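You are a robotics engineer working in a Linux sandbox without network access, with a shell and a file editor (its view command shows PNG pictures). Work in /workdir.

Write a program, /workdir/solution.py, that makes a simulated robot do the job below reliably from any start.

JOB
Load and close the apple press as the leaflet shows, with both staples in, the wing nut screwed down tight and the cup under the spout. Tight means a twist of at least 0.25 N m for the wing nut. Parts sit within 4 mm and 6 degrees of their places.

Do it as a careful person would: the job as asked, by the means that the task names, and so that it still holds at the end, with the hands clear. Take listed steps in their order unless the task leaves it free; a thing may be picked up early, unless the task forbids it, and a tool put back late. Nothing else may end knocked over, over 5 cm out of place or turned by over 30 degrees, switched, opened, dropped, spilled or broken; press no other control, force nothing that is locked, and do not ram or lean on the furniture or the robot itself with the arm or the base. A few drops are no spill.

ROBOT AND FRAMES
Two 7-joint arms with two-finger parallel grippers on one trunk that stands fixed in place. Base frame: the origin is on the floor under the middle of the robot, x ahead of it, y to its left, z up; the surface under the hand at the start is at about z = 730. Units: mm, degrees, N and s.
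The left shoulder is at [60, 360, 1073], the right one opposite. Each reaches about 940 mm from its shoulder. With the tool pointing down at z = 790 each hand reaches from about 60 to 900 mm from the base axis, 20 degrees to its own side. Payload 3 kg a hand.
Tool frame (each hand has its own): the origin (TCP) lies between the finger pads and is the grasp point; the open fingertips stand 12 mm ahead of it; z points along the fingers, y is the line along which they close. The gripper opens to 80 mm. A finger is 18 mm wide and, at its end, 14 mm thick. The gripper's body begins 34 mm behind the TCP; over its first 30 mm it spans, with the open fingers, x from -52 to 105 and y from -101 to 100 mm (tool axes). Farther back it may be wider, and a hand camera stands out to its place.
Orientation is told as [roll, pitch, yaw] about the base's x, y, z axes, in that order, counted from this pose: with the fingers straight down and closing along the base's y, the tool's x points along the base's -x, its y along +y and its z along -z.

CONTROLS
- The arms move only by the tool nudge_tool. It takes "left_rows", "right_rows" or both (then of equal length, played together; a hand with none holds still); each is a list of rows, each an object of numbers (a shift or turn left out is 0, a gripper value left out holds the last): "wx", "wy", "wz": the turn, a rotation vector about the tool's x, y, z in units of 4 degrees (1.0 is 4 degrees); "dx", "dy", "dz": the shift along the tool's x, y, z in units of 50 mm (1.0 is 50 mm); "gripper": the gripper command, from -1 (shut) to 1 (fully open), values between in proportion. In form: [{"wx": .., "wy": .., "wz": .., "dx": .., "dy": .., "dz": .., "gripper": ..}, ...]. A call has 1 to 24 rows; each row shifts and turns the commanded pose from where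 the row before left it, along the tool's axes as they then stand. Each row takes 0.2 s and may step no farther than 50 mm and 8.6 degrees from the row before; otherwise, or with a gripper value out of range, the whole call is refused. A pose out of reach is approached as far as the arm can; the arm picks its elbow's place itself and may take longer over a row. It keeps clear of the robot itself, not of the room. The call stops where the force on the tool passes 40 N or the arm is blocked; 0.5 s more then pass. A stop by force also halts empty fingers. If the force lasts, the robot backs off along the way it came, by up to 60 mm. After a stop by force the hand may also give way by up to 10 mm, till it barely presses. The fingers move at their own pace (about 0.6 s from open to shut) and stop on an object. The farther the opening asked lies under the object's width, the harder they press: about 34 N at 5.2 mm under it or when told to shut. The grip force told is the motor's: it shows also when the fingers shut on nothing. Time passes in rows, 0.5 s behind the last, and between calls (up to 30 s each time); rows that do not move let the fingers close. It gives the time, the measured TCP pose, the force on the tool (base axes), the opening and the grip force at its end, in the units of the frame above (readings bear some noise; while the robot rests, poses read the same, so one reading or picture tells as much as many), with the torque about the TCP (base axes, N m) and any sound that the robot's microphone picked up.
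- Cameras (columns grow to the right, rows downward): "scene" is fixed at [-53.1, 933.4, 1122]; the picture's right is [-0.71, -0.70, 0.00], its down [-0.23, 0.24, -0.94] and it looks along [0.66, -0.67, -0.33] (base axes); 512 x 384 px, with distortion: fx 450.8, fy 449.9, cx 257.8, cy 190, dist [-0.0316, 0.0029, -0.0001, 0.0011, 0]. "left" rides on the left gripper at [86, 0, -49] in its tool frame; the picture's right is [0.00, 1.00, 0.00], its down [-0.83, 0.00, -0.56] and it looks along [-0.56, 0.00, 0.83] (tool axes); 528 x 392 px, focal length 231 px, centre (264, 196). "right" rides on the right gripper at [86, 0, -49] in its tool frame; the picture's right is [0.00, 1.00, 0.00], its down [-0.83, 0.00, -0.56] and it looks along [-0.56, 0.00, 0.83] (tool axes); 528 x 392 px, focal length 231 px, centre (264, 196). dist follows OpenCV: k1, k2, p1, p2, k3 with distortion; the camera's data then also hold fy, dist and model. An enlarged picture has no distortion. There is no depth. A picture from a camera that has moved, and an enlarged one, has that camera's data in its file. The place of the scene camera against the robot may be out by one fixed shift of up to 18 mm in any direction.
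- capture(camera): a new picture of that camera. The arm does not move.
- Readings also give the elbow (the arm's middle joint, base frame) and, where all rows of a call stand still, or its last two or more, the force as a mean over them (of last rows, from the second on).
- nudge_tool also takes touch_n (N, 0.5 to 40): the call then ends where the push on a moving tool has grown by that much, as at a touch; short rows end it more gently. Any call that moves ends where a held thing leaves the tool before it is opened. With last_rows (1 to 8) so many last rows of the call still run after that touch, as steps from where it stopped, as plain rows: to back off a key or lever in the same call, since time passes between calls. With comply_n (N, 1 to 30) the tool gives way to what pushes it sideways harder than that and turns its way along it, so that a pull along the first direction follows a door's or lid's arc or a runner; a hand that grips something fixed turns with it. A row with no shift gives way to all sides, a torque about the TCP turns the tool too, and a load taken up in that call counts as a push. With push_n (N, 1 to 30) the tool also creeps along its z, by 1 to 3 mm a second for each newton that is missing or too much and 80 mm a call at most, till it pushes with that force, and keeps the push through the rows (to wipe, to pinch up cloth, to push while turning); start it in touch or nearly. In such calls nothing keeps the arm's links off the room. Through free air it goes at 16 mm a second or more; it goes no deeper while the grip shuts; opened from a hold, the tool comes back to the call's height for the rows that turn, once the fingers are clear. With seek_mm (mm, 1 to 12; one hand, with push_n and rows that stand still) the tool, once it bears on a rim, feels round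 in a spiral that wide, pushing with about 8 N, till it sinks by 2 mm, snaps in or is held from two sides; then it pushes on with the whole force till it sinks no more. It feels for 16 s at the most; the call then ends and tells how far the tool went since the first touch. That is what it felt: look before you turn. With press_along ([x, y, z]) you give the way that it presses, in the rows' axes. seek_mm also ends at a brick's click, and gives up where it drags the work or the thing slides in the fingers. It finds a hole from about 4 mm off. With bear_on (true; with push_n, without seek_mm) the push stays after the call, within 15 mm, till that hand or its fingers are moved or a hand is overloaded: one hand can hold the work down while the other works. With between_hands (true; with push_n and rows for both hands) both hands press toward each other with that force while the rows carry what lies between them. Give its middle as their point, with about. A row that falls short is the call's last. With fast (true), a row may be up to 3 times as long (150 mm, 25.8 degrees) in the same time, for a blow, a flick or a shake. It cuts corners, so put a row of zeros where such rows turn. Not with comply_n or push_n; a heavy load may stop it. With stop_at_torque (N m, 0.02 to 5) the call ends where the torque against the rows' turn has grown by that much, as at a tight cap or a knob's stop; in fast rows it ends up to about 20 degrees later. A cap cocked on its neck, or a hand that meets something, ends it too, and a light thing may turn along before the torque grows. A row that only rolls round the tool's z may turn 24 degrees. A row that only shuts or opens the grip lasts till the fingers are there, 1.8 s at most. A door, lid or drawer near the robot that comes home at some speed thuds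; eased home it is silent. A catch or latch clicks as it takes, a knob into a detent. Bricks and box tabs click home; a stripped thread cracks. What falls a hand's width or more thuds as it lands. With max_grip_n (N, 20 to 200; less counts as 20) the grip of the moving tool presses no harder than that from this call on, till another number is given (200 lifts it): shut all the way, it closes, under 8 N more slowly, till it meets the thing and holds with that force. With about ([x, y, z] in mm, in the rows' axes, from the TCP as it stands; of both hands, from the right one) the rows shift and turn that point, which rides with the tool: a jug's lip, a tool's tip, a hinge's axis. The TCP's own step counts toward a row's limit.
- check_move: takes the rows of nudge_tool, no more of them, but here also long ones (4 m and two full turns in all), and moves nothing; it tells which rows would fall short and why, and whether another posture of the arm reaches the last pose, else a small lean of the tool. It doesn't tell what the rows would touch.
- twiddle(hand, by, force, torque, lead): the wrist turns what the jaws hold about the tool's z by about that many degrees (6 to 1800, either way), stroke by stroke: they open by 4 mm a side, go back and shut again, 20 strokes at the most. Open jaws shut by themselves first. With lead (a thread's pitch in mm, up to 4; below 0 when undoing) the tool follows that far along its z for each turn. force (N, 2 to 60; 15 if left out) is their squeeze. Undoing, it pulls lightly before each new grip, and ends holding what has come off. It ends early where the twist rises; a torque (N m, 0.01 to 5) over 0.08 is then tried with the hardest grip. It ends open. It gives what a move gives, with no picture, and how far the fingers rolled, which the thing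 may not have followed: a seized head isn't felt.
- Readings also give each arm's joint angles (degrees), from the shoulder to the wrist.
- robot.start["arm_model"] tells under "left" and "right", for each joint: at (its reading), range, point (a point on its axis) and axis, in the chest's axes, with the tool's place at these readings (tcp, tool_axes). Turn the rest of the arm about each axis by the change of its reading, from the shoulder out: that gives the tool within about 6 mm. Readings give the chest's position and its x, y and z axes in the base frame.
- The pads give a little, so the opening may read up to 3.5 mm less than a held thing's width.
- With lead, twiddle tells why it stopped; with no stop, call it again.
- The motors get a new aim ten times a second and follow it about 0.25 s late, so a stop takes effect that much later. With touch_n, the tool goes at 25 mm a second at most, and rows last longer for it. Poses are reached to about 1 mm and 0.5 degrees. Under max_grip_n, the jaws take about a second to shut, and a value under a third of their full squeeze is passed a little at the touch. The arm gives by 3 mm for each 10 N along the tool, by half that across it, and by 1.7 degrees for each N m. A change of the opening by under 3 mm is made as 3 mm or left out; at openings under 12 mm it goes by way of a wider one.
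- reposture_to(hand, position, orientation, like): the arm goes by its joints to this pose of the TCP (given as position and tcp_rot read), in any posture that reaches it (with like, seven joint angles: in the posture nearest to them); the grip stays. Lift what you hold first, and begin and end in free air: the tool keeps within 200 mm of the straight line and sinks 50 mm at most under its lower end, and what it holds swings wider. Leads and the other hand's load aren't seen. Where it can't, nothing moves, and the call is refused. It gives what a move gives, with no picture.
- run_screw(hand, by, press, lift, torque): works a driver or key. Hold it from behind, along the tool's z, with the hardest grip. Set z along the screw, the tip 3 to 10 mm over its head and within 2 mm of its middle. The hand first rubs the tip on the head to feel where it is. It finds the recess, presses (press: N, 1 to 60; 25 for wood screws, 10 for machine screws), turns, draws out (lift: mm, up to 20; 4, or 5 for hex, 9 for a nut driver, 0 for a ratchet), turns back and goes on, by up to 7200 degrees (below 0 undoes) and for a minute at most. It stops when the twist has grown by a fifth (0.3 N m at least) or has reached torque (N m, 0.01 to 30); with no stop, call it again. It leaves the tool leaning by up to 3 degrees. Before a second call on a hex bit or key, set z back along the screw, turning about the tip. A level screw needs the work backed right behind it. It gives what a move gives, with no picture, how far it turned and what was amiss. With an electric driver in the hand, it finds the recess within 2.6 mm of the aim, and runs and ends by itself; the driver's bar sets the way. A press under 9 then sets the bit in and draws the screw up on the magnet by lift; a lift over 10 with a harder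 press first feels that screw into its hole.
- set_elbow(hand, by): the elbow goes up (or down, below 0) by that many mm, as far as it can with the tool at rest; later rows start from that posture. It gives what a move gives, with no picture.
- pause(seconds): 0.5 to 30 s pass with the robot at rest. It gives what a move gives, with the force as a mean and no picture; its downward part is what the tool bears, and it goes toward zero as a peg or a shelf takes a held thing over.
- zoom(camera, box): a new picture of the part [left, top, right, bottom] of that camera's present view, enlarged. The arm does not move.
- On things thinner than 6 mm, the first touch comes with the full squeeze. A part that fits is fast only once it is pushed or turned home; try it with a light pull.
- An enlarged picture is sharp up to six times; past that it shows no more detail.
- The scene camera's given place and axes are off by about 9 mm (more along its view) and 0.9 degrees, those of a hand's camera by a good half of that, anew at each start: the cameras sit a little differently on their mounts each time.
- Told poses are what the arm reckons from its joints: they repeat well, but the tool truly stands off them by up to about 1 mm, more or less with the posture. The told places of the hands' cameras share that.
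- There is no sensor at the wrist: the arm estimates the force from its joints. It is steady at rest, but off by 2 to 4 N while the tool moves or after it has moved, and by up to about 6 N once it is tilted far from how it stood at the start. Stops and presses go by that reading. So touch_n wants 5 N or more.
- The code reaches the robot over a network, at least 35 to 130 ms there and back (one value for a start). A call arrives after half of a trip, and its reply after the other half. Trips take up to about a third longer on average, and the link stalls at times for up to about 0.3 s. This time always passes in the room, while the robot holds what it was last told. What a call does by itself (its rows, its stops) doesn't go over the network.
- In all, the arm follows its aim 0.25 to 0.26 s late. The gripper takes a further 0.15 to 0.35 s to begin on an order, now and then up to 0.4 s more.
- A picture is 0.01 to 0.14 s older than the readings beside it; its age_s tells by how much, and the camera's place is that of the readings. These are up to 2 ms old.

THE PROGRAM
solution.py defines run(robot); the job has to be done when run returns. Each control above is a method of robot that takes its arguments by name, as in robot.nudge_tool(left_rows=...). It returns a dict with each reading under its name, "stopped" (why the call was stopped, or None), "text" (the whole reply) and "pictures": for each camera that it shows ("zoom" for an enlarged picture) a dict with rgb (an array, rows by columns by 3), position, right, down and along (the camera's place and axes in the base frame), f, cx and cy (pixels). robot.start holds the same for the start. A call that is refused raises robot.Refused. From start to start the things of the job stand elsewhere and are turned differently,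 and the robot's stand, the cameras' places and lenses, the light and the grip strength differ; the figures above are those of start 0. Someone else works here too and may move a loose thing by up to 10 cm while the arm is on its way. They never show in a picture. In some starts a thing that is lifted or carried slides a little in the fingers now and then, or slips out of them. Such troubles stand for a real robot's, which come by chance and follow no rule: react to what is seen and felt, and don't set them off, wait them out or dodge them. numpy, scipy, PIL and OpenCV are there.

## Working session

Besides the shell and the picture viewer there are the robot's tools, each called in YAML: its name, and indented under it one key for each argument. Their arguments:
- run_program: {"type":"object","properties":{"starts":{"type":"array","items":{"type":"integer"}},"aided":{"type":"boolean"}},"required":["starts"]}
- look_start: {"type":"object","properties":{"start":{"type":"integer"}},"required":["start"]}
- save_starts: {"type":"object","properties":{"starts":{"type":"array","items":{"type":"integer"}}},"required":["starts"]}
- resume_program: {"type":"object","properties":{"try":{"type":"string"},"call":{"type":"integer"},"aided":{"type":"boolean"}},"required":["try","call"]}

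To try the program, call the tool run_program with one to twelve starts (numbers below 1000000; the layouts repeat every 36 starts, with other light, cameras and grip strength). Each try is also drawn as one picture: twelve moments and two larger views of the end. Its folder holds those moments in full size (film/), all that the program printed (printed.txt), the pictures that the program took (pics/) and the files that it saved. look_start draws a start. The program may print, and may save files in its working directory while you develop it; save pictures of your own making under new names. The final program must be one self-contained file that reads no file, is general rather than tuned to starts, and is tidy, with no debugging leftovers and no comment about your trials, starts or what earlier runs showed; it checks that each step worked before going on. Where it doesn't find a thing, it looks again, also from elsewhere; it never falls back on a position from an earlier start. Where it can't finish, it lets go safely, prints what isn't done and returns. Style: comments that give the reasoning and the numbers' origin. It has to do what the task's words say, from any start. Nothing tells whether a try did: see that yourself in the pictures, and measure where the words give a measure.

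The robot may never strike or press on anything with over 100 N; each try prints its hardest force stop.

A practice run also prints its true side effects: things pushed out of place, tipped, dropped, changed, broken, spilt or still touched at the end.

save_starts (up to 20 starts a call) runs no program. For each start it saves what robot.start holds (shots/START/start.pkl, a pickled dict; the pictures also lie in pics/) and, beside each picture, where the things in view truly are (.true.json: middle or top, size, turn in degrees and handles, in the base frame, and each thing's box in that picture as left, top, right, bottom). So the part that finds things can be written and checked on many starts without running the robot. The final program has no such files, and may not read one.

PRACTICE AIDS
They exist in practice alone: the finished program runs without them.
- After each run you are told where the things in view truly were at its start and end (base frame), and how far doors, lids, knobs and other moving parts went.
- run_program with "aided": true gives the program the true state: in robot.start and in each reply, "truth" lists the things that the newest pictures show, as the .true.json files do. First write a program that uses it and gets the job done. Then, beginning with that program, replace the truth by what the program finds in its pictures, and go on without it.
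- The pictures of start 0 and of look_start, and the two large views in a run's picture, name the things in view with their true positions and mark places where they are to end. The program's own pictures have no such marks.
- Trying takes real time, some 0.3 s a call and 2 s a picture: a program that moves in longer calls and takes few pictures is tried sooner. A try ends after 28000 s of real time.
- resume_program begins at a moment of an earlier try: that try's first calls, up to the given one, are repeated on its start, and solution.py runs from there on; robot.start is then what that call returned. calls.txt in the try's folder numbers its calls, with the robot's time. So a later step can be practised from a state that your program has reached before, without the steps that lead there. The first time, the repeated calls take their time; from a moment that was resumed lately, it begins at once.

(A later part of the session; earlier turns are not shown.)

```bash
cd /workdir; sed -n 330,649p dev/src/60_job.py
```

```text
        hand.move(*self.way_up(hand), step=12.0)
        self.measure_held(hand)

    def way_up(self, hand):
        """Frames that lift the held part. One that is under the tray or its spout is drawn out first."""
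        points, stand = apply(hand.thing.pose, hand.thing.kind.points), Relief([self.stand])
        low, outwards = points[points[:, 2] < TABLE + SPOUT_FOOT], (points.mean(0) - self.stand.pose[:3, 3]) * [1, 1, 0]
        out = np.zeros(3)
        while (stand.under(low + out, 6) > TABLE + SPOUT_FOOT).any():
            out += 4 * outwards / norm(outwards)
        return [shifted(hand.pose, *out + [0, 0, z]) for z in ((2, LIFT) if out.any() else (LIFT,))]

    def check_side(self, hand, block, grip):
        """A block is 24 mm wide and 22 high. Which side is up is hard to see, but the jaws tell."""
        hand.jaws(0)
        if abs(hand.width - (24 + BLOCK_HEIGHT - grip.width)) < 0.8:
            (rest,) = besides(BLOCK.rests, block.rest)
            block.pose = block.pose @ inv(block.rest.centred) @ rest.centred
            raise Trouble("the block lies on its other side")

    def hand_over(self, giver, meeting):
        """Brings the held part to the meeting and gives the other hand, which then holds it."""
        thing, taker, grip = giver.thing, self.hands[meeting.hand], meeting.grip
        self.travel(giver, [giver.tool_for(pose) for pose in (meeting.outside(), meeting.above(), meeting.at())])
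        self.measure_held(giver)
        if hands_clash(inv(giver.held), giver.width, grip.tool, grip.width, 2.0):
            raise Trouble(f"the {thing.kind.name} has slid too far for the other hand to take it")
        self.travel(taker, [backed(meeting.at() @ grip.tool, back) for back in (WAIT, WAIT / 2, 0)])
        taker.jaws(grip.width + OPENINGS[1] + 4)
        try:
            giver.move(giver.tool_for(meeting.at()), step=30.0)
            self.measure_held(giver)
            for back in (WAIT / 2, 45):
                taker.move(backed(thing.pose @ grip.tool, back), step=25.0)
                giver.check_hold()
                scene = self.things + [Thing(GRIPPER, giver.pose), *fingers_at(giver.pose, giver.width)]
                locate([taker.look()], [thing], scene, [(1.5,) * 6])
            taker.come_to(thing, grip)
            taker.grasp(thing, grip)
            giver.let_go(OPENINGS[1])
        finally:
            # The empty hand backs away first, and then out of the other's way.
            empty = giver if taker.thing else taker
            empty.jaws(empty.width + RELEASE * (empty is taker))
            empty.move(backed(empty.pose, 30), step=8.0)
            empty.move(backed(empty.pose, WAIT - 60))
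            self.park(empty)
        self.measure_held(taker)
        return taker

    def give(self, hand, goal):
        """Carries the held part to the goal and lowers it there; it is still held afterwards."""
        self.travel(hand, [hand.tool_for(pose) for pose in (goal.outside(), goal.above(), goal.at())])
        if goal.place:
            self.measure_press([self.measure_held(hand)])
        # What catches on an edge is lifted and tried again a little to the side.
        for aside in ((0, 0), (0, 0), (1.5, 0), (0, 1.5), (-1.5, 0), (0, -1.5)):
            hand.move(hand.tool_for(goal.above()), step=15.0)
            view = self.measure_held(hand)
            if goal.place:
                self.measure_press([view])
            if goal.place and hand.thing.kind is STAPLE:
                down = self.pin(hand, goal, view, aside)
            else:
                hand.settle(hand.tool_for(goal.at(*aside, goal.rise)))
                down = hand.lower(goal.at(*aside), goal.fall if goal.place else ASKEW_FALL)
            if down:
                return
            hand.move(at_height(hand.pose, hand.tool_for(goal.above())[2, 3]), step=12.0)
        raise Trouble(f"the {hand.thing.kind.name} does not go down where it should", goal.place and self.stand)

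    def pin(self, hand, goal, view, aside):
        """Puts a staple into the lugs and tells whether it went down.

        The halves may stand too far apart for both prongs at once. So the staple tilts, one
        prong goes in a little and draws its half up, and the other one follows as it rights itself.
        """
        halves, level_pose = self.all_of(BASKET), goal.at()
        refine([view], [Body([half], level(1.5, 1.5)) for half in halves], self.things)
        holes = np.vstack([apply(half.pose, [(x, HOLE_Y, LUG_TOP) for x in (HOLE_X, -HOLE_X)]) for half in halves])
        holes = apply(inv(level_pose), holes + self.stand.pose[:3, :2] @ aside)
        lead, other = sorted(holes[np.argsort(norm(holes, axis=1))[:2]], key=lambda hole: -abs(hole[1]))
        side = np.sign(lead[1])
        line = (lead - other) / norm(lead - other)
        axes = rot([0, 0, -np.degrees(np.arcsin(side * line[0]))])

        def staple(tip, height, tilt):
            """The staple's frame with the leading tip at a height over a point."""
            at_tip = frame(tip + [0, 0, height], axes @ rot([-side * tilt, 0, 0]))
            return level_pose @ at_tip @ frame((0, -side * HOLE_Y, 0))

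        # Tilted by 15 degrees, the other prong, 24 mm away, is 6 mm higher: still clear when this one is 4 mm in.
        hand.move(hand.tool_for(staple(lead, 6, 15)), step=10.0, turn=4.0)
        hand.settle(hand.tool_for(staple(lead, 3, 15)))
        drawn = other + 2 * HOLE_Y * line
        for pose in (staple(lead, -4, 15), staple(drawn, -4, 15), staple(drawn, -5, 0), staple(drawn, -16, 0)):
            if hand.feel(hand.tool_for(pose), step=1.0):
                return False
        # With both prongs in, the staple takes the halves along to the middle.
        hand.feel(hand.tool_for(goal.at(z=PRONG - 18)), step=1.0)
        return hand.lower(hand.pose @ hand.held @ frame((0, 0, 18 - PRONG)))

    def release(self, hand, pose, ease=0.0):
        """Lets go of the part, which then stands at about this pose, and gives two views of it."""
        thing = hand.thing
        if ease:
            hand.move(shifted(hand.pose, z=ease))
        hand.let_go(RELEASE + 2)
        thing.pose = pose
        hand.move(shifted(hand.pose, z=HOVER / 2), step=10.0)
        views = [hand.look()]
        hand.move(shifted(hand.pose, z=HOVER / 2))
        return views + [hand.look()]

    def free_spot(self, hand):
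        """A goal on the table for the held part. One that was aimed at before has not worked, so it counts as taken."""
        relief = Relief(besides(self.things, hand.thing) + hand.aims)
        goal = self.planner.free_spot(hand.name, hand.grip, hand.thing, relief, self.table)
        hand.aims.append(Thing(hand.thing.kind, goal.at()))
        return goal

    def transfer(self, plan):
        hand, thing, goal = self.call_up(plan.hand), plan.thing, plan.goal
        self.reach_for(hand, plan)
        if isinstance(goal, (Drag, Flip)):
            if isinstance(goal, Drag):
                hand.draw(goal.at() @ plan.grip.tool)
            else:
                hand.turn_over(goal)
            thing.pose, thing.detours = goal.at(), thing.detours + 1
            raise Lost(thing, "has been moved to where a grip fits")
        self.take(hand, thing, plan.grip)
        if isinstance(goal, Meeting):
            hand = self.hand_over(hand, goal)
            goal = goal.onward or self.free_spot(hand)
        self.give(hand, goal)
        if thing.kind is NUT and goal.place:
            foot = hand.pose[:3, 3] - [0, 0, hand.grip.tool[2, 3]]
            thing.pose = upright(*foot, yaw_of(hand.pose @ hand.held))
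            hand.thing = None
            return self.screw_down(hand, thing, goal.place)
        # The finger inside a basket half rests on the bag and would drag it along as it opens.
        views = self.release(hand, goal.at(), 2.0 * (thing.kind is BASKET and bool(goal.place)))
        if goal.place:
            self.measure_press(views)
        if self.support_of(views, thing) < GONE:
            raise Unseen(thing)
        self.adopt()
        thing.detours += not thing.place
        if goal.place and not thing.place:
            raise Trouble(f"the {thing.kind.name} seems to be off its place", thing)
        for part in self.strays(views, SUSPECT) if goal.place else ():
            raise Trouble(f"a {part.kind.name} seems to have been pushed out of its place", part)

    # ------------------------------------------------------------ the wing nut

    def screw_down(self, hand, nut, place):
        """Turns the nut, which is on the screw and in the jaws, down in half turns till it is tight."""
        for _ in range(20):  # 12 mm at a pitch of 2 mm are 12 half turns
            before = hand.pose
            tight = self.stroke(hand)
            sunk = before[2, 3] - hand.pose[2, 3]
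            nut.pose = upright(*nut.pose[:3, 3] - [0, 0, sunk], yaw_of(nut.pose) + yaw_of(hand.pose @ inv(before)))
            hand.jaws(NUT_OPENING)
            hand.move(shifted(hand.pose, z=OVER_WINGS))
            if tight and nut.pose[2, 3] - (self.stand.pose @ place.pose)[2, 3] > 5:
                raise Trouble("the wing nut jams above the plate", nut)
            if tight:
                nut.place = place
                return
            hand.roll(-180, 22.5)
            self.grip_nut(hand, nut)
        raise Trouble("the wing nut does not get tight", nut)

    def grip_nut(self, hand, nut):
        """The pads may slip on the hub, so the wings are looked at anew.

        The fingers come down 35 degrees ahead, close behind the wings, which they push once it gets hard.
        """
        foot = nut.pose[:3, 3]
        locate([hand.look()], [nut], self.things, [level(1, 3), level(1, 20)])
        nut.pose = upright(*foot, yaw_of(nut.pose))
        heading = yaw_of(hand.pose @ frame(axes=DOWN))
        tool = frame(foot + [0, 0, 21], tool_axes(heading + wrap(yaw_of(nut.pose) - 35 - heading, 180), 0))
        hand.move(shifted(tool, z=30))
        if hand.feel(tool):
            raise Trouble("the fingers touched the wing nut on their way down", nut)
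        hand.settle(tool)
        hand.jaws(0)

    def stroke(self, hand):
        """Turns as far as the wrist goes, pushing lightly; tells whether the nut got tight."""
        for _ in range(8):
            room = hand.arm.roll_room(hand.joints)
            if room > 8 and hand.roll(min(room, 240), 10, push_n=5, stop_at_torque=0.5):
                # The torque reads true only at rest, so the last of the way goes in small steps.
                for _ in range(4):
                    hand.roll(4, 2)
                    if hand.reading("wrist_torque")[2] > TIGHT:
                        hand.roll(-2, 2)
                        return True
        return False

    def resume_nut(self, nut, place):
        """Goes back to a nut that is on the screw already."""
        choices = [choice for choice in NUT.upright.choices if choice[1].exact]
        (takes,) = self.planner.takes([nut.pose], choices, Relief(self.things))
        if not takes:
            raise Trouble("no hand gets at the wing nut", nut)
        name, grip = min(takes, key=lambda choice: takes[choice][1])
        hand = self.call_up(name)
        hand.jaws(NUT_OPENING)
        self.travel(hand, [shifted(nut.pose @ grip.tool, z=OVER_WINGS)])
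        self.grip_nut(hand, nut)
        self.screw_down(hand, nut, place)

    # ------------------------------------------------------------ all steps

    def advance(self, places):
        """One transfer towards filling one of the places."""
        for part in self.loose():
            part.keep_above_table()
        parts = self.loose(places[0].kind)
        if parts[0].kind is NUT and self.off_screw(parts[0]) < 4:
            return self.resume_nut(parts[0], places[0])
        # Parts on the tray (103 mm in radius) but not in their places are in the way. The top one comes off first.
        astray = [part for part in self.loose() if self.off_screw(part) < 115 and part.middle()[2] > TABLE + TRAY_FLOOR]
        if astray[1:] or besides(astray, *parts):
            parts = [max(astray, key=lambda part: part.middle()[2])]
            plans = self.planner.aside(self.things, parts[0], self.table)
        else:
            parts = astray or parts
            goals = [Goal(pose, place, self.stand) for place in places for pose in place.poses()]
            plans = self.planner.choose(self.things, parts, goals, self.table)
        if not plans:
            raise Trouble(f"no grip brings the {parts[0].kind.name} to where it has to go", parts[0])
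        plan = min(plans, key=lambda plan: plan.cost + self.setbacks[plan.hand, plan.grip])
        try:
            self.transfer(plan)
        except Trouble:
            self.setbacks[plan.hand, plan.grip] += 1
            raise

    def set_down(self, hand):
        """Puts down, by feel, what the hand still holds after a trouble."""
        thing = hand.thing
        for pose in self.way_up(hand):
            hand.feel(pose, step=10.0, touch=15.0)
        goal = self.free_spot(self.call_up(hand.name))
        self.travel(hand, [hand.tool_for(goal.at(z=2 * LIFT)), hand.tool_for(goal.at())])
        hand.lower(goal.at(), ASKEW_FALL)
        self.release(hand, goal.at())
        return Trouble(f"the {thing.kind.name} was put down", thing)

    def clear_hands(self):
        """Opens the hands a little and takes them up."""
        for hand in self.hands.values():
            if hand.pose[2, 3] < TABLE + SCREW_TOP + 80:
                hand.let_go(RELEASE)
                hand.feel(shifted(hand.pose, z=HOVER), step=10.0, touch=15.0)
                self.rise(hand)

    def recover(self, troubles):
        """Frees the hands and looks at what the troubles were about."""
        troubles += [self.set_down(hand) for hand in self.hands.values() if hand.thing]
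        self.clear_hands()
        while troubles:
            trouble = troubles.pop()
            if trouble.thing in self.things:
                self.look_around(trouble)
        if self.missing():
            self.survey()

    def work(self):
        """Goes through the steps. After each trouble it recovers, and plans anew from what it then sees."""
        for hand in self.hands.values():
            hand.move(at_height(hand.pose, TABLE + 370))
        self.survey()
        troubles, attempts = [], Counter()
        while self.undone():
            places = self.undone()[0]
            kind = places[0].kind
            attempts[tuple(places)] += 1
            if attempts[tuple(places)] > MOST_ATTEMPTS:
                raise Trouble(f"the {kind.name} does not get into its place")
            if not troubles and not (self.all_of(STAND) and self.loose(kind)):
                raise Trouble(f"the {(kind if self.all_of(STAND) else STAND).name} is not to be seen")
            try:
                if troubles:
                    self.recover(troubles)
                else:
                    self.advance(places)
            except Trouble as trouble:
                print(f"Looking again: {trouble}.")
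                troubles.append(trouble)

    def leave(self):
        """Lets go safely of what is still held, and takes the hands clear of the table."""
        for hand in self.hands.values():
            with suppress(Trouble):
                if hand.thing:
                    self.set_down(hand)
            if hand.thing:  # there is no way to a free spot, so it goes onto whatever is below
                hand.feel(at_height(hand.pose, TABLE))
                hand.let_go(RELEASE)
        self.clear_hands()
        for hand in self.hands.values():
            self.park(hand)


def run(robot):
    job = Job(Link(robot))
    for action in (job.work, job.leave):
        try:
            action()
        except Exception as error:  # whatever it is, the hands still have to let go
            print(f"Giving up: {error}.")
    undone = ", ".join(place.kind.name for places in job.undone() for place in places)
    print(f"Not done, since these are not in place: {undone}." if undone else
          "The press is loaded and closed, the wing nut is tight and the cup is under the spout.")
```

```bash
cd /workdir; sed -n 260,378p dev/src/30_planning.py; cat dev/src/40_hands.py
```

```text
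            up = 95 * np.cos(np.radians(SCOOP * (1 - 2 * share))) + 12 - 45
            roll = rot(2 * SCOOP * share * np.cross(ahead, [0, 0, -1]))
            over.append(frame(under[:3, 3] + share * across + [0, 0, up], roll @ start[:3, :3]))
        return [under, *over, shifted(over[-1], z=-12)]

    def paths(self, start, grip, load, relief):
        yield self.way(start), 0.0


class Meeting(Goal):
    """A pose in the air at which the other hand takes a part over, to carry it onward to a goal or the table."""

    def __init__(self, pose, giving, hand, grip, onward):
        super().__init__(pose)
        self.hand, self.grip, self.onward = hand, grip, onward
        self.back = -WAIT * (pose @ giving.tool)[:3, 2]

    def above(self):
        return self.at(*self.back / 2)

    def outside(self):
        return self.at(*self.back)


@dataclass
class Plan:
    """One transfer: a hand takes a thing with a grip and carries it to a goal."""

    hand: str
    thing: Thing
    grip: Grip
    opening: float
    goal: Goal
    cost: float
    strain: float = 0.0
    joints: np.ndarray = None  # at the start of the path
    path: list = None  # of the tool, from above the grip to the release


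def ways_over(relief, start, end, load):
    """Ways up, across and down again, with their costs.

    They turn either way round and keep the hand and the points of its load 16 mm clear of all things.
    """
    points = np.vstack([HOUSING_POINTS, load])
    short = yaw_of(frame(axes=end[:3, :3] @ start[:3, :3].T))
    for turn in [short] + [short - np.sign(short) * 360] * int(abs(short) > 25):
        rest = frame(end[:3, 3], rot([0, 0, -turn]) @ end[:3, :3])
        line = [between(start, rest, share) for share in np.linspace(0, 1, 49)]
        line = [frame(pose[:3, 3], rot([0, 0, k / 48 * turn]) @ pose[:3, :3]) for k, pose in enumerate(line)]
        gaps = relief.clearance(line, points, 16)
        lowest = np.array([(points @ pose[2, :3]).min() + pose[2, 3] for pose in line])
        for floor, cost in FLOORS:
            heights = np.array(line)[:, 2, 3] + np.maximum(16 - np.minimum(gaps, lowest - floor), 0)
            # Every fourth frame is kept, as high as its neighbours need; the way does not dip in between.
            knots = np.maximum(np.array(line)[::4, 2, 3],
                               maximum_filter1d(np.where(heights > np.array(line)[:, 2, 3], heights, 0), 9)[::4])
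            hump = np.minimum(np.maximum.accumulate(knots), np.maximum.accumulate(knots[::-1])[::-1])
            way = [at_height(pose, z) for pose, z in zip(line[::4], hump)]
            yield [between(start, way[0], 0.5), *way, between(way[-1], end, 0.5), end], cost + abs(turn) / 360


def load_of(kind, held, width):
    """The points of the fingers and of what they hold, in the tool's frame."""
    return np.vstack([apply(held, kind.points), finger_points(width)])


def backed(tool, distance):
    return tool @ frame((0, 0, -distance))


def hands_clash(first, first_width, second, second_width, margin):
    """Whether two hands on one part come within margin of each other, also while one opens and backs away."""
    near = HOUSING_POINTS[HOUSING_POINTS[:, 2] > -130]
    for still, still_width, moving, width in ((first, first_width, second, second_width),
                                              (second, second_width, first, first_width)):
        for back, extra in ((0, 0), (0, OPENINGS[1]), (12, OPENINGS[1]), (30, OPENINGS[1]), (60, OPENINGS[1])):
            points = apply(inv(still) @ backed(moving, back), np.vstack([near, finger_points(width + extra)]))
            if in_hand(points, still_width, margin).any():
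                return True
    return False


@cache
def go_together(giving, taking):
    return not hands_clash(giving.tool, giving.width, taking.tool, taking.width, 5.0)


class Planner:
    """Picks hand, grip and way. A choice is a pair of a hand and a grip."""

    def __init__(self, arms):
        self.arms = arms

    def choose(self, things, parts, goals, table):
        """Plans that bring one of the parts to one of the goals, or a stage towards it."""
        kind, everything = parts[0].kind, Relief(things)
        direct = self.gives(goals, kind.upright.choices, Relief(besides(things, *parts)))
        plans, stages = [], {}
        for part in parts:
            relief = Relief(besides(things, part))
            (takes,) = self.takes([part.pose], part.rest.choices, everything)
            takes = {(hand, grip): take for (hand, grip), take in takes.items()
                     if not grip.skew or relief.clearance([grip.swung(part.pose)], kind.points, 4)[0] > -1}
            gives = direct if part.rest is kind.upright else self.meetings(part, direct, relief)
            plans += self.route(self.pair(part, takes, gives or self.flips(part, takes, relief, table)), relief)
            stages[part] = takes, gives, relief
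        if min((plan.cost for plan in plans), default=np.inf) > AWKWARD:
            plans += [plan for part in parts for plan in self.via_table(part, *stages[part], table)]
        if direct and min((plan.cost for plan in plans), default=np.inf) > DESPERATE:
            plans += [plan for part in parts for plan in self.drags(part, stages[part][2], everything, table)]
        return plans

    def strains(self, choices, tools, relief):
        """For each choice, the worst strain among its tool frames."""
        strains = np.full(len(choices), np.inf)
        for hand, arm in self.arms.items():
            own = [i for i, choice in enumerate(choices) if choice[0] == hand]
            if own:


# ---------------------------------------------------------------- moving the hands

class Link:
    """The robot, with the latest of each reading."""

    def __init__(self, robot):
        self.robot, self.readings = robot, dict(robot.start)

    def call(self, tool, **arguments):
        try:
            reply = getattr(self.robot, tool)(**arguments)
        except self.robot.Refused as refusal:
            raise Refusal(f"{tool} was refused: {refusal}") from None
        self.readings.update(reply)
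        return reply


def rows_along(start, way, step, turn):
    """Rows from start through the frames of the way, at most step mm and turn degrees each."""
    rows = []
    for goal in way:
        distance, angle = apart(start, goal)
        count = int(np.ceil(max(distance / step, angle / turn, 1e-6)))
        poses = [between(start, goal, k / count) for k in range(count + 1)]
        for before, after in zip(poses, poses[1:]):
            change = inv(before) @ after
            values = map(float, [*change[:3, 3] / 50, *rotvec(change[:3, :3]) / 4])
            rows.append(dict(zip(("dx", "dy", "dz", "wx", "wy", "wz"), values)))
        start = goal
    return rows


class Hand:
    TOUCH = 7.0  # clear of the 2 to 4 N by which the force of a moving arm is off

    def __init__(self, link, name):
        self.link, self.name = link, name
        self.arm, self.camera = Arm(link.readings, name), Camera()
        self.thing, self.grip, self.held = None, None, None  # what it holds, how, and that thing's frame in the tool's
        self.aims = []  # that thing at each free spot that the hand has made for with it

    def reading(self, key):
        return np.array(self.link.readings[f"{self.name}_{key}"], float)

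    @property
    def pose(self):
        axes = Rotation.from_euler("xyz", self.reading("tcp_rot"), degrees=True).as_matrix() @ DOWN
        return frame(self.reading("position"), axes)

    @property
    def joints(self):
        return self.reading("joint angles")

    @property
    def width(self):
        return float(self.reading("grip_width"))

    def load(self):
        return load_of(self.thing.kind, self.held, self.width) if self.thing else finger_points(80)

    def tool_for(self, pose):
        """The tool's frame that puts the held thing at this pose."""
        return pose @ inv(self.held)

    def look(self):
        picture = self.link.call("capture", camera=self.name)["pictures"][self.name]
        self.check_hold()
        return View(picture, self.camera, self.pose, self.width)

    def play(self, rows, **options):
        """Plays any number of rows and tells why they stopped, if they did."""
        for first in range(0, len(rows), 24):
            reply = self.link.call("nudge_tool", **{f"{self.name}_rows": rows[first:first + 24]}, **options)
            stopped = reply["stopped"]
            self.check_hold("left the tool" in (stopped or ""))
            if stopped:
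                return stopped
        return None

    def check_hold(self, slipped=False):
        if self.thing:
            self.thing.pose = self.pose @ self.held
            if slipped or self.width < 2:  # the thinnest thing that is held, a staple's tab, is 4 mm
                thing, self.thing = self.thing, None
                raise Lost(thing, "slipped out of the fingers")

    def move(self, *way, step=40.0, turn=8.0, **options):
        """Moves through the frames of the way, in rows within the task's 50 mm and 8.6 degrees."""
        stopped = self.play(rows_along(self.pose, way, step, turn), **options)
        distance, angle = apart(self.pose, way[-1])
        if stopped or distance > 8 or angle > 3:
            raise Trouble(f"the {self.name} hand ended {distance:.0f} mm short ({stopped or 'out of reach'})")

    def feel(self, goal, step=5.0, touch=TOUCH):
        """Moves gently towards the goal and tells whether something was touched on the way."""
        return bool(self.play(rows_along(self.pose, [goal], step, 2.0), touch_n=touch))

    def settle(self, goal):
        """The joints stick by up to 1 mm; a few more steps take that out."""
        for _ in range(3):
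            distance, angle = apart(self.pose, goal)
            if distance < 0.45 and angle < 0.35:
                return
            self.move(goal, step=10.0, turn=3.0)

    def reaches(self, way):
        reply = self.link.call("check_move", **{f"{self.name}_rows": rows_along(self.pose, way, 1000.0, 90.0)})
        return "every row is in reach" in reply["text"]

    def reposture(self, goal, joints):
        angles = Rotation.from_matrix(goal[:3, :3] @ DOWN).as_euler("xyz", degrees=True)
        self.link.call("reposture_to", hand=self.name, position=goal[:3, 3].tolist(),
                       orientation=angles.tolist(), like=joints.tolist())
        self.check_hold()

    def raise_elbow(self):
        self.link.call("set_elbow", hand=self.name, by=150)
        self.check_hold()

    def jaws(self, opening):
        self.play([{"gripper": float(np.clip(opening / 40 - 1, -1, 1))}])

    def roll(self, angle, step, **options):
        count = int(np.ceil(abs(angle) / step))
        return self.play([{"wz": float(angle / count / 4)}] * count, **options)

    def come_to(self, thing, grip):
        """Feels the last of the way to a grip. Beside a flat part the fingertips may just touch the table."""
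        tool = thing.pose @ grip.tool
        if not self.feel(tool):
            self.settle(tool)
        elif apart(self.pose, tool)[0] > 2.5:
            raise Trouble(f"the {self.name} hand touched something on its way to the {thing.kind.name}", thing)

    def grasp(self, thing, grip):
        self.jaws(0)
        slack = 4 if grip.exact else 9  # the pads give by up to 3.5 mm; a skewed part may also turn
        if not grip.width - slack < self.width < grip.span + slack:
            raise Trouble(f"the jaws shut to {self.width:.0f} mm on the {thing.kind.name}, not {grip.width:.0f}", thing)
        self.thing, self.grip, self.held, self.aims = thing, grip, inv(self.pose) @ thing.pose, []

    def draw(self, goal):
        """Slides what lies under the shut fingers along; the pads have more friction than the table."""
        rows = [{}] * 5 + rows_along(self.pose, [at_height(goal, self.pose[2, 3])], 5.0, 2.0)
        self.play(rows, push_n=8, press_along=(-self.pose[2, :3]).tolist())
        self.move(shifted(self.pose, z=HOVER), step=15.0)

    def turn_over(self, flip):
        """Scoops up the plate's rim as the jaws shut, rolls it over and lets it down on its other face."""
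        # The lower the finger goes, the deeper it gets under the rim; so it feels for the table and backs off it.
        self.feel(shifted(self.pose, z=-4), step=1.2)
        start = shifted(self.pose, z=1.7)
        under, *over, down = flip.way(start)
        self.move(start, under, step=2.0)
        self.jaws(0)
        if self.width > 3:  # the disc is 6 mm thick
            self.move(*over, step=6.0, turn=4.0)
            self.feel(shifted(down, z=-10), step=2.0)
        for opening in (20, 50, 80):  # the rim comes down with the lower finger
            self.jaws(opening)
        self.move(shifted(self.pose, z=HOVER), step=15.0)

    def lower(self, pose, fall=0.0):
        """Lowers the held part by feel to about this pose and tells whether it got down there.

        The last 6 mm go slowly, since a stop takes effect 0.25 s late. Heights are known to about
        2 mm, and a part that rests on an edge or a rim stays higher than that.
        """
        tool = self.tool_for(pose)
        if not (self.pose[2, 3] > tool[2, 3] + fall + 7 and self.feel(shifted(tool, z=fall + 6), step=4.0)):
            self.feel(shifted(tool, z=-10), step=1.2)
        return self.pose[2, 3] - tool[2, 3] < fall + 2.8

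    def let_go(self, by):
        self.thing = None
        self.jaws(self.width + by)
```

```bash
cd /workdir; cat dev/src/50_vision.py
```

```text
# ---------------------------------------------------------------- measuring in pictures

FAR = 5000.0  # the depth of a pixel that shows nothing known
# From red, green and blue to brightness and two colour contrasts that are near 0 on warm grey.
OPPONENTS = np.float32([[0.33, 1.2, 0], [0.34, -1.35, 1.2], [0.33, 0, -1.45]])
DRAWS = np.vstack([np.zeros(6), np.random.default_rng(0).normal(size=(799, 6))])  # trial steps of a search


def sample(image, pixels):
    """The image's values at an array of pixels; 0 outside it."""
    shape = pixels.shape[:-1] + image.shape[2:]
    if not pixels.size:
        return np.zeros(shape)
    return cv2.remap(image, np.float32(pixels).reshape(len(pixels), -1, 2), None, cv2.INTER_LINEAR).reshape(shape)


def doubled(normals):
    """Directions with their angle doubled, so that both signs of a contrast count alike."""
    x, y = normals[..., 0], normals[..., 1]
    return np.stack([x * x - y * y, 2 * x * y], -1)


def edges_of(colours):
    """Two fields of doubled directions: the edges' energy, and thin edges of strength 0 to 1."""
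    dx, dy = (cv2.Sobel(colours, cv2.CV_32F, *order) / 8 for order in ((1, 0), (0, 1)))
    energy = np.dstack([(dx * dx - dy * dy).sum(2), (2 * dx * dy).sum(2)])
    size = norm(energy, axis=2) + 1e-6
    slope, angle = np.sqrt(size), np.arctan2(energy[..., 1], energy[..., 0]) / 2
    gradient = np.int16(100 * slope * np.cos(angle)), np.int16(100 * slope * np.sin(angle))
    crest = cv2.Canny(*gradient, 1, 1, L2gradient=True) > 0
    return energy, energy * (crest * strength(slope, cv2.GaussianBlur(colours[..., 0], (0, 0), 2)) / size)[..., None]


def strength(slope, brightness):
    """0 for the grain and the table's mottling (under 1.5 % a pixel), 1 for a plain edge (5 %)."""
    return np.clip((slope / (brightness + 30) - 0.015) / 0.035, 0, 1)


def spread_out(thin, blur):
    """Thin edges blurred so that they keep their strength in their middle."""
    return cv2.GaussianBlur(thin, (0, 0), blur) * np.float32(blur * np.sqrt(2 * np.pi))


class Camera:
    """How a hand camera truly sits against its told place, and the tint of the table in it."""

    def __init__(self):
        self.pose = np.eye(4)
        self.tint = None


class View:
    """A hand camera's picture, with the fingers that stand in it."""

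    def __init__(self, picture, camera, tool, opening):
        self.camera, self.tool, self.fingers = camera, tool, fingers_at(tool, opening)
        axes = np.array([picture["right"], picture["down"], picture["along"]]).T
        self.told = frame(picture["position"], Rotation.from_matrix(axes).as_matrix())
        self.focal, self.centre = picture["f"], np.array([picture["cx"], picture["cy"]]) - 0.5
        self.colours = cv2.GaussianBlur(np.float32(picture["rgb"]), (0, 0), 0.8) @ OPPONENTS
        self.energy, self.thin = edges_of(self.colours)
        self.blurred, self.likenesses = {}, {}
        self.inside = np.pad(np.full(np.subtract(self.colours.shape[:2], 6), 255, np.uint8), 3)  # all but the border

    @cached_property
    def free(self):
        """The part of the picture that is inside, and not behind the gripper's body or its fingers."""
        mask = self.inside.copy()
        cv2.fillConvexPoly(mask, self.hull(apply(self.tool, box(-20, 20, -100, 100, -60, -34))), 0)
        for finger in self.fingers:
            for solid in FINGER.solids:
                corners = solid.corners[:, None] + 1.2 * box(-1, 1, -1, 1, -1, 1)
                cv2.fillConvexPoly(mask, self.hull(apply(finger.pose, corners.reshape(-1, 3))), 0)
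        return mask

    @property
    def pose(self):
        return self.told @ self.camera.pose

    @property
    def tints(self):
        """Red against green and green against blue, as logarithms: shade hardly changes them."""
        logs = np.log(self.colours @ inv(OPPONENTS) + 6)
        return cv2.GaussianBlur(logs[..., :2] - logs[..., 1:], (0, 0), 1.0)

    def hull(self, points):
        return cv2.convexHull(np.int32(np.rint(self.project(points))))

    def depths(self, things):
        """For each pixel how far off the nearest of the things is; 0 where the view is not free."""
        pixels = np.mgrid[:self.free.shape[0]:2, :self.free.shape[1]:2][::-1].transpose(1, 2, 0) + 0.5
        rays = np.dstack([(pixels - self.centre) / self.focal, np.ones(pixels.shape[:2])]) @ self.pose[:3, :3].T
        rays = (rays / norm(rays, axis=2, keepdims=True)).reshape(-1, 3)
        depths = np.min([np.full(len(rays), FAR)] + [thing.reach(self.pose[:3, 3], rays) for thing in things], 0)
        depths = cv2.resize(np.float32(depths).reshape(pixels.shape[:2]), self.free.shape[::-1], interpolation=0)
        return (self.free > 0) * cv2.erode(depths, np.ones((3, 3)))

    def sees(self, points, scene, mask):
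        """Which points lie within the mask and behind nothing of the scene."""
        seen, eye = sample(mask, self.project(points)) == 255, self.pose[:3, 3]
        distance = norm(points - eye, axis=1)
        rays = (points - eye) / distance[:, None]
        for thing in scene:
            if seen.any():
                seen[seen] = thing.reach(eye, rays[seen]) > distance[seen] - 0.4
        return seen

    def project(self, points):
        local = apply(inv(self.pose), points)
        return local[..., :2] / np.maximum(local[..., 2:], 1.0) * self.focal + self.centre

    def rates(self, points, pivot):
        """How the points' pixels move with three shifts (per mm) and three turns (per degree) of the pivot."""
        axes = self.pose[:3, :3].T @ pivot[:3, :3]
        local = apply(inv(self.pose), points)
        turns = np.cross(axes.T, (local - apply(inv(self.pose), pivot[:3, 3]))[:, None]) * np.radians(1)
        moves = np.concatenate([np.broadcast_to(axes.T, turns.shape), turns], 1) / local[:, None, 2:]
        return self.focal * (moves[..., :2] - moves[..., 2:] * (local[:, :2] / local[:, 2:])[:, None])

    def trace(self, thing, scene):
        """What is in sight of a thing's outline: points some 3 pixels apart, their pixels and normals."""
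        points, directions = thing.kind.shape.outline(apply(inv(thing.pose), self.pose[:3, 3]), 3 / self.focal)
        points, directions = apply(thing.pose, points), directions @ thing.pose[:3, :3].T
        seen = self.sees(points, besides(scene, thing), self.inside if thing.kind is FINGERTIP else self.free)
        points, pixels = points[seen], self.project(points[seen])
        normals = (self.project(points + 0.1 * directions[seen]) - pixels)[:, ::-1] * [1, -1]
        return points, pixels, normals / (norm(normals, axis=1)[:, None] + 1e-9)

    def agreement(self, pixels, normals, blur):
        """How well edges within about blur pixels run across the normals, summed over the last axis."""
        if blur not in self.blurred:
            self.blurred[blur] = np.int16(1000 * spread_out(self.thin, blur))  # in thousandths, to save memory
        return np.clip((sample(self.blurred[blur], pixels) * doubled(normals / 1000 ** 0.5)).sum(-1), 0, 1).sum(-1)

    def edges(self, pixels, normals, reach):
        """How far along each normal the likeliest edge within reach lies, and its strength."""
        steps = np.arange(-int(reach) - 2.0, int(reach) + 3)
        across = pixels[:, None] + steps[:, None] * normals[:, None]
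        along = np.array([-1.5, 0, 1.5])[:, None] * (normals[:, ::-1] * [1, -1])[:, None, None]
        energy = sample(self.energy, across[:, :, None] + along).mean(2)
        slope = np.sqrt(np.maximum((energy * doubled(normals)[:, None]).sum(2), 0))
        before, peak, after = slope[:, :-2], slope[:, 1:-1], slope[:, 2:]
        places = steps[1:-1] + np.clip(0.5 * (after - before) / np.maximum(2 * peak - before - after, 1e-6), -0.5, 0.5)
        strong = strength(peak, sample(self.colours, across[:, 1:-1])[..., 0]) * ((peak >= before) & (peak > after))
        best = np.arange(len(pixels)), (strong * peak ** 0.3 * np.exp(-(places / reach) ** 2)).argmax(1)
        return places[best], strong[best]

    def likeness(self, kind):
        """0 to 1: the kind's hue within some 20 degrees, at half its saturation or more; for print, many edges."""
        if kind not in self.likenesses and kind.tint is None:
            self.likenesses = {kind: np.minimum(cv2.GaussianBlur(norm(self.thin, axis=2), (0, 0), 7) * 12, 1)}
        elif kind not in self.likenesses:
            tint = (self.tints - self.camera.tint) @ np.complex64([1, 1j]) / complex(*kind.tint)
            hue, saturation = np.angle(tint, deg=True) / 22, (np.abs(tint) - 0.25) / 0.35
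            self.likenesses = {kind: np.float32(np.exp(-hue ** 2) * np.clip(saturation, 0, 1))}
        return self.likenesses[kind]


class Body:
    """Things, or a camera, that may be off as one: by about spread, three shifts and three turns of the pivot."""

    def __init__(self, members, spread, pivot=None):
        self.members, self.spread = members, np.array(spread, float)
        self.pivot = frame(members[0].middle()) if pivot is None else pivot
        self.moved = np.zeros(6)  # in units of the spread

    def move(self, step):
        change = self.pivot @ twist(step * self.spread) @ inv(self.pivot)
        for member in self.members:
            member.pose = change @ member.pose
        self.pivot = change @ self.pivot
        self.moved += step


def level(shift, turn):
    """The spread of a thing that stands on something level."""
    return shift, shift, 0, 0, 0, turn


def mount(camera):
    """The task gives a hand camera's place and axes as off by about 5 mm and 0.5 degrees."""
    return Body([camera], (3, 3, 3, 0.35, 0.35, 0.35), camera.pose)


def sightings(views, bodies, scene):
    """For each outline that the bodies move: its view, pixels and normals, and the pixels' rates."""
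    slots = {member: k for k, body in enumerate(bodies) for member in body.members}
    spreads = np.array([body.spread for body in bodies])[..., None]
    for view in views:
        for thing in [member for member in slots if isinstance(member, Thing)] + view.fingers * (view.camera in slots):
            points, pixels, normals = view.trace(thing, scene)
            if len(points):
                rates = np.zeros((len(points), len(bodies), 6, 2))
                if thing in slots:
                    rates[:, slots[thing]] = view.rates(points, bodies[slots[thing]].pivot)
                if view.camera in slots:
                    rates[:, slots[view.camera]] = -view.rates(points, view.pose)
                yield view, pixels, normals, (rates * spreads).reshape(len(points), -1, 2)


def search(views, body, scene):
    """Moves the body, coarse to fine, to where its outline meets the most edges."""
    for share in (1.0, 0.4, 0.15):
        steps, score, count = share * DRAWS * (body.spread > 0), 0.0, 1e-6
        for view, pixels, normals, rates in sightings(views, [body], scene):
            blur = 1.5 * 2 ** np.clip(np.rint(np.log2(share * np.median(norm(rates, axis=(1, 2))) / 5)), 0, 3)
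            score += view.agreement(pixels[::3] + np.tensordot(steps, rates[::3], (1, 1)), normals[::3], blur)
            count += len(pixels[::3])
        # Of two steps that fit about alike, the one that stays nearer to where the body was is taken.
        body.move(steps[np.argmax(score / count - 0.004 * ((body.moved + steps) ** 2).sum(1))])


def refine(views, bodies, scene, reaches=(3.0, 2.0, 1.5)):
    """Least squares of the outlines against the nearest edges, for all bodies together."""
    for reach in reaches:
        rows = np.vstack([np.zeros((0, 6 * len(bodies) + 2))] + [
            np.column_stack([np.einsum("nki,ni->nk", rates, normals), *view.edges(pixels, normals, reach)])
            for view, pixels, normals, rates in sightings(views, bodies, scene)])
        rates, offsets, weights = rows[:, :-2], rows[:, -2], rows[:, -1]
        moved = np.concatenate([body.moved for body in bodies])
        step = np.zeros_like(moved)
        for _ in range(5):
            # Neighbouring points share the model's errors, so each counts as 2 pixels unsure.
            weighted = rates.T * weights / (1 + (2 * (offsets - rates @ step) / reach) ** 2) ** 2 / 2.0 ** 2
            step = np.linalg.solve(weighted @ rates + np.eye(len(step)), weighted @ offsets - moved)
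        for body, part in zip(bodies, step.reshape(-1, 6)):
            body.move(part)


def fit(views, body, scene):
    search(views, body, scene)
    refine(views, [body], scene)


def support(views, things, scene):
    """The share of the things' outlines in sight that lies on edges, and the number of their points."""
    found, count = 0.0, 0
    for view, thing in itertools.product(views, things):
        _, pixels, normals = view.trace(thing, scene)
        if len(pixels):
            offsets, weights = view.edges(pixels, normals, 2.0)
            found += weights @ np.exp(-(offsets / 1.5) ** 2)
            count += len(pixels)
    return found / max(count, 1), count


def locate(views, things, scene, spreads, pivot=None, starts=None, least=25, margin=0.04):
    """Fits things that move as one and tells the support of the fit; None with no more than least points in sight.

    It tries each of the spreads from each start of the first thing. A later fit has to be better
    than an earlier one by the margin, and by more the fewer points it rests on and the farther it went.
    """
    kept, own = things[0].pose, [inv(things[0].pose) @ thing.pose for thing in things]
    best, result = -np.inf, None

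    def put(pose):
        for thing, relative in zip(things, own):
            thing.pose = pose @ relative

    for spread, start in itertools.product(spreads, starts or [kept]):
        put(start)
        body = Body(things, spread, pivot)
        fit(views, body, scene)
        share, count = support(views, things, scene)
        merit = share - 0.006 * body.moved @ body.moved
        if count > least and merit > best + margin + 4 / count:
            best, result, kept = merit, share, things[0].pose
    put(kept)
    return result


def calibrate(views, camera):
    """Finds how a camera sits from the fingers in its views.

    A fit pulls in from some 6 mm across the view and 14 mm along it. The starts cover
    four times the error that the task gives, which is greatest along the view.
    """
    fits = []
    for start in itertools.product((-4, 4), (-8, 0, 8), (-24, -8, 8, 24)):
        camera.pose = frame(start)
        for _ in range(2):
            fit(views, mount(camera), [])
        fits.append((sum(support([view], view.fingers, [])[0] for view in views), camera.pose))
    camera.pose = max(fits, key=lambda pair: pair[0])[1]


# ---------------------------------------------------------------- finding things

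CELL = 3.0  # of the maps from above: about two pixels in the survey
FOUND = 0.73  # the merit of a part is over 0.8, that of a likeness on other things under 0.7
LEVEL = 6.0  # a fit that is free to tilt does so by up to 5 degrees on a part that lies level
WORKSPACE = np.array([[150.0, -660.0], [1050.0, 1020.0]])  # the corners of what the hands reach over the table


def grid_over(window, z):
    x, y = np.meshgrid(*(np.arange(low, high, CELL) for low, high in window.T))
    return np.dstack([x, y, np.full_like(x, z)])


def overhead(views, depths, layers, grid):
    """The mean of the views' layers over a level grid. What lies at that height lines up, all else blurs."""
    total, weights = 0.0, 0.1
    for view, depth in zip(views, depths):
        pixels, eye = np.float32(view.project(grid)), view.pose[:3, 3]
        distance = norm(np.float32(grid - eye), axis=2)
        weight = np.float32((sample(depth, pixels) > distance) * ((grid[..., 2] - eye[2]) / distance) ** 2)[..., None]
        total, weights = total + weight * layers(view, pixels), weights + weight
    return total / weights


def table_tint(views):
    """Most of what the survey sees in the middle of the workspace is bare table."""
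    grid = grid_over(WORKSPACE + [[150, 310], [-150, -420]], TABLE)
    return np.median(np.vstack([sample(view.tints, view.project(grid))[sample(view.free, view.project(grid)) > 0]
                                for view in views]), 0)


def table_outline(views):
    """The hull of the largest patch that has the table's tint."""
    grid = grid_over(WORKSPACE, TABLE)
    bare = overhead(views, [view.depths([]) for view in views], lambda view, pixels: norm(
        sample(view.tints, pixels) - view.camera.tint, axis=2, keepdims=True) < 0.06, grid)[..., 0] > 0.6
    bare = cv2.morphologyEx(np.uint8(bare), cv2.MORPH_OPEN, np.ones((7, 7)))
    patches = cv2.findContours(bare, cv2.RETR_EXTERNAL, cv2.CHAIN_APPROX_SIMPLE)[0]
    return cv2.convexHull(max(patches, key=cv2.contourArea))[:, 0] * CELL + WORKSPACE[0]


def stencil(kind, pose, z):
    """A section of the part to match against maps of its colour and of edges; a perfect match gives 2."""
    size = CELL * int(kind.shape.radius / CELL + 5)
    grid = grid_over(np.array([[-size, -size], [size + 1, size + 1]]), z)
    inside = np.float32(kind.shape.holds(apply(inv(pose), grid), 1.2))
    around = cv2.dilate(inside, np.ones((7, 7))) - cv2.dilate(inside, np.ones((3, 3)))
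    rim = edges_of(cv2.GaussianBlur(inside, (0, 0), 0.8)[..., None].repeat(3, 2))[0]
    return np.dstack([inside / inside.sum() - 0.6 * around / around.sum(), rim / norm(rim, axis=2).sum()])


def overlap(first, second):
    """Whether the first thing would reach into the second. Parts do sink into the stand, and prongs into holes."""
    core = first.kind.core[first.kind.core[:, 2] > PRONG] if first.kind is STAPLE else first.kind.core
    inside = second.kind.shape.holds(apply(inv(second.pose) @ first.pose, core), 0.0)
    return second.kind is not STAND and inside.mean() > 0.06


class Finder:
    """Looks in some views for a kind of part besides the known things, within a window of the table."""

    STEP = 8.0  # between the heights at which a fallen part is looked for

    def __init__(self, views, kind, known, table, window):
        self.views, self.kind, self.known, self.window = views, kind, known, window
        self.depths, self.relief, self.maps = [view.depths(known) for view in views], Relief(known), {}
        grid = grid_over(window, TABLE)
        inside = cv2.fillConvexPoly(np.zeros(grid.shape[:2], np.uint8), np.int32((table - window[0]) / CELL), 1)
        self.inside = cv2.erode(inside, np.ones((7, 7)))[..., None]
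        self.floor = np.float32(self.relief.under(grid, 0) - TABLE)

    def map_at(self, z):
        """The part's colour and the edges at a height above the table."""
        def layers(view, pixels):
            edges = spread_out(edges_of(sample(view.colours, pixels))[1], 1.2)
            return np.dstack([sample(view.likeness(self.kind), pixels), edges])

        z = 2 * round(z / 2)
        if z not in self.maps:
            self.maps[z] = np.float16(overhead(self.views, self.depths, layers, grid_over(self.window, TABLE + z)))
        return np.float32(self.inside * self.maps[z])

    def guesses(self, rest, lifts, count):
        """The likeliest frames of the part in this rest, lifted off the table by one of the lifts."""
        stencils = [[stencil(self.kind, rest.at(0, 0, 0, yaw), z) for z in rest.levels] for yaw in rest.yaws]
        border, shape = len(stencils[0][0]) // 2, (len(rest.yaws), *self.floor.shape)
        # A part can only lie as high as something near it holds it up.
        highest = cv2.dilate(self.floor, cv2.getStructuringElement(cv2.MORPH_ELLIPSE, (2 * border - 9,) * 2))
        scores, heights = np.zeros(shape, np.float16), np.zeros(shape, np.float16)
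        for lift in lifts:
            room, held_up = (self.floor < lift + self.STEP)[..., None], lift < highest + self.STEP / 2
            maps = [cv2.copyMakeBorder(room * self.map_at(lift + z), *[border] * 4, cv2.BORDER_CONSTANT)
                    for z in rest.levels]
            for best, height, sections in zip(scores, heights, stencils):
                score = held_up * np.mean([cv2.matchTemplate(*pair, cv2.TM_CCORR) for pair in zip(maps, sections)], 0)
                height[score > best] = lift
                np.maximum(score, best, out=best)
        for _ in range(count):
            turn, row, column = best = np.unravel_index(scores.argmax(), scores.shape)
            x, y = self.window[0] + CELL * np.array([column, row])
            yield rest.at(x, y, TABLE + float(heights[best]), rest.yaws[turn])
            # What lies within 40 degrees and 18 mm of this guess is the same guess.
            turns = np.arange(turn - 4, turn + 5) % len(scores)
            scores[turns, max(row - 6, 0):row + 7, max(column - 6, 0):column + 7] = 0

    def level_fits(self, pose):
        guess = Thing(self.kind, pose)
        turn = 6 if guess.rest.period else 0
        search(self.views, Body([guess], level(5 + self.kind.shape.radius / 15, turn)), self.known)
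        # A basket half also matches well when it is turned by one stave.
        for staves in (0, 1, -1) if guess.rest is BASKET.upright else (0,):
            thing = Thing(self.kind, guess.pose @ upright(0, 0, 0, staves * STAVE_PITCH))
            refine(self.views, [Body([thing], level(4, turn))], self.known)
            yield thing

    def free_fit(self, pose):
        thing = Thing(self.kind, pose)
        for spread in ((5, 5, 6, 14, 14, 8), (3, 3, 3, 5, 5, 4)):
            fit(self.views, Body([thing], spread), self.known)
        return thing

    def merit(self, thing):
        """Mainly the outline's support, and the share of the surface in sight that has the right colour."""
        share, count = support(self.views, [thing], self.known)
        points = apply(thing.pose, self.kind.points)
        pixels = (view.project(points[view.sees(points, self.known, view.free)]) for view in self.views)
        colours = np.concatenate([sample(view.likeness(self.kind), seen) for view, seen in zip(self.views, pixels)])
        return share * count / (count + 15) + 0.4 * colours.sum() / (len(colours) + 1)

    def held_up(self, thing):
        """Whether the thing lies on something, and not in it."""
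        gap = self.relief.clearance([thing.pose], self.kind.points, 4)[0]
        return gap < 5 and apply(thing.pose, self.kind.shape.corners)[:, 2].min() > TABLE - 5

    def candidates(self, seats, fallen):
        """Fitted parts, each with how much less it counts: a fit that is free to tilt matches more easily."""
        for pose in seats:
            thing = Thing(self.kind, pose)
            refine(self.views, [Body([thing], thing.slack(2))], self.known)
            yield thing, 0.0
        for rest in self.kind.rests if fallen else self.kind.rests[:1]:
            if rest is not STAPLE.upright:
                for pose in self.guesses(rest, [0], 4 if fallen else 2 * self.kind.count + 4):
                    yield from ((thing, 0.0) for thing in self.level_fits(pose))
            for pose in self.guesses(rest, np.arange(0, self.floor.max() + self.STEP, self.STEP), 8) if fallen else ():
                thing = self.free_fit(pose)
                lying = thing.pose @ inv(thing.rest.centred)
                is_level = tilt_of(lying) < LEVEL and abs(lying[2, 3] - TABLE) < 4
                if is_level:
                    levelled = thing.rest.at(*lying[:2, 3], TABLE, yaw_of(lying))
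                    yield from ((thing, 0.0) for thing in self.level_fits(levelled))
                if (thing.rocks or not is_level) and self.held_up(thing):
                    yield thing, 0.06

    def find(self, seats=(), fallen=False):
        """The parts in sight, the surest first: upright on the table or at one of the seats, or if fallen, anyhow."""
        ranked = [(self.merit(thing) - doubt, thing) for thing, doubt in self.candidates(seats, fallen)]
        found, least = [], FOUND - 0.15 * (self.kind is CUP)  # the white cup gains little by its colour
        for merit, thing in sorted(ranked, key=lambda pair: -pair[0]):
            if merit > least and not any(overlap(thing, other) for other in self.known + found):
                found.append(thing)
        return found
```

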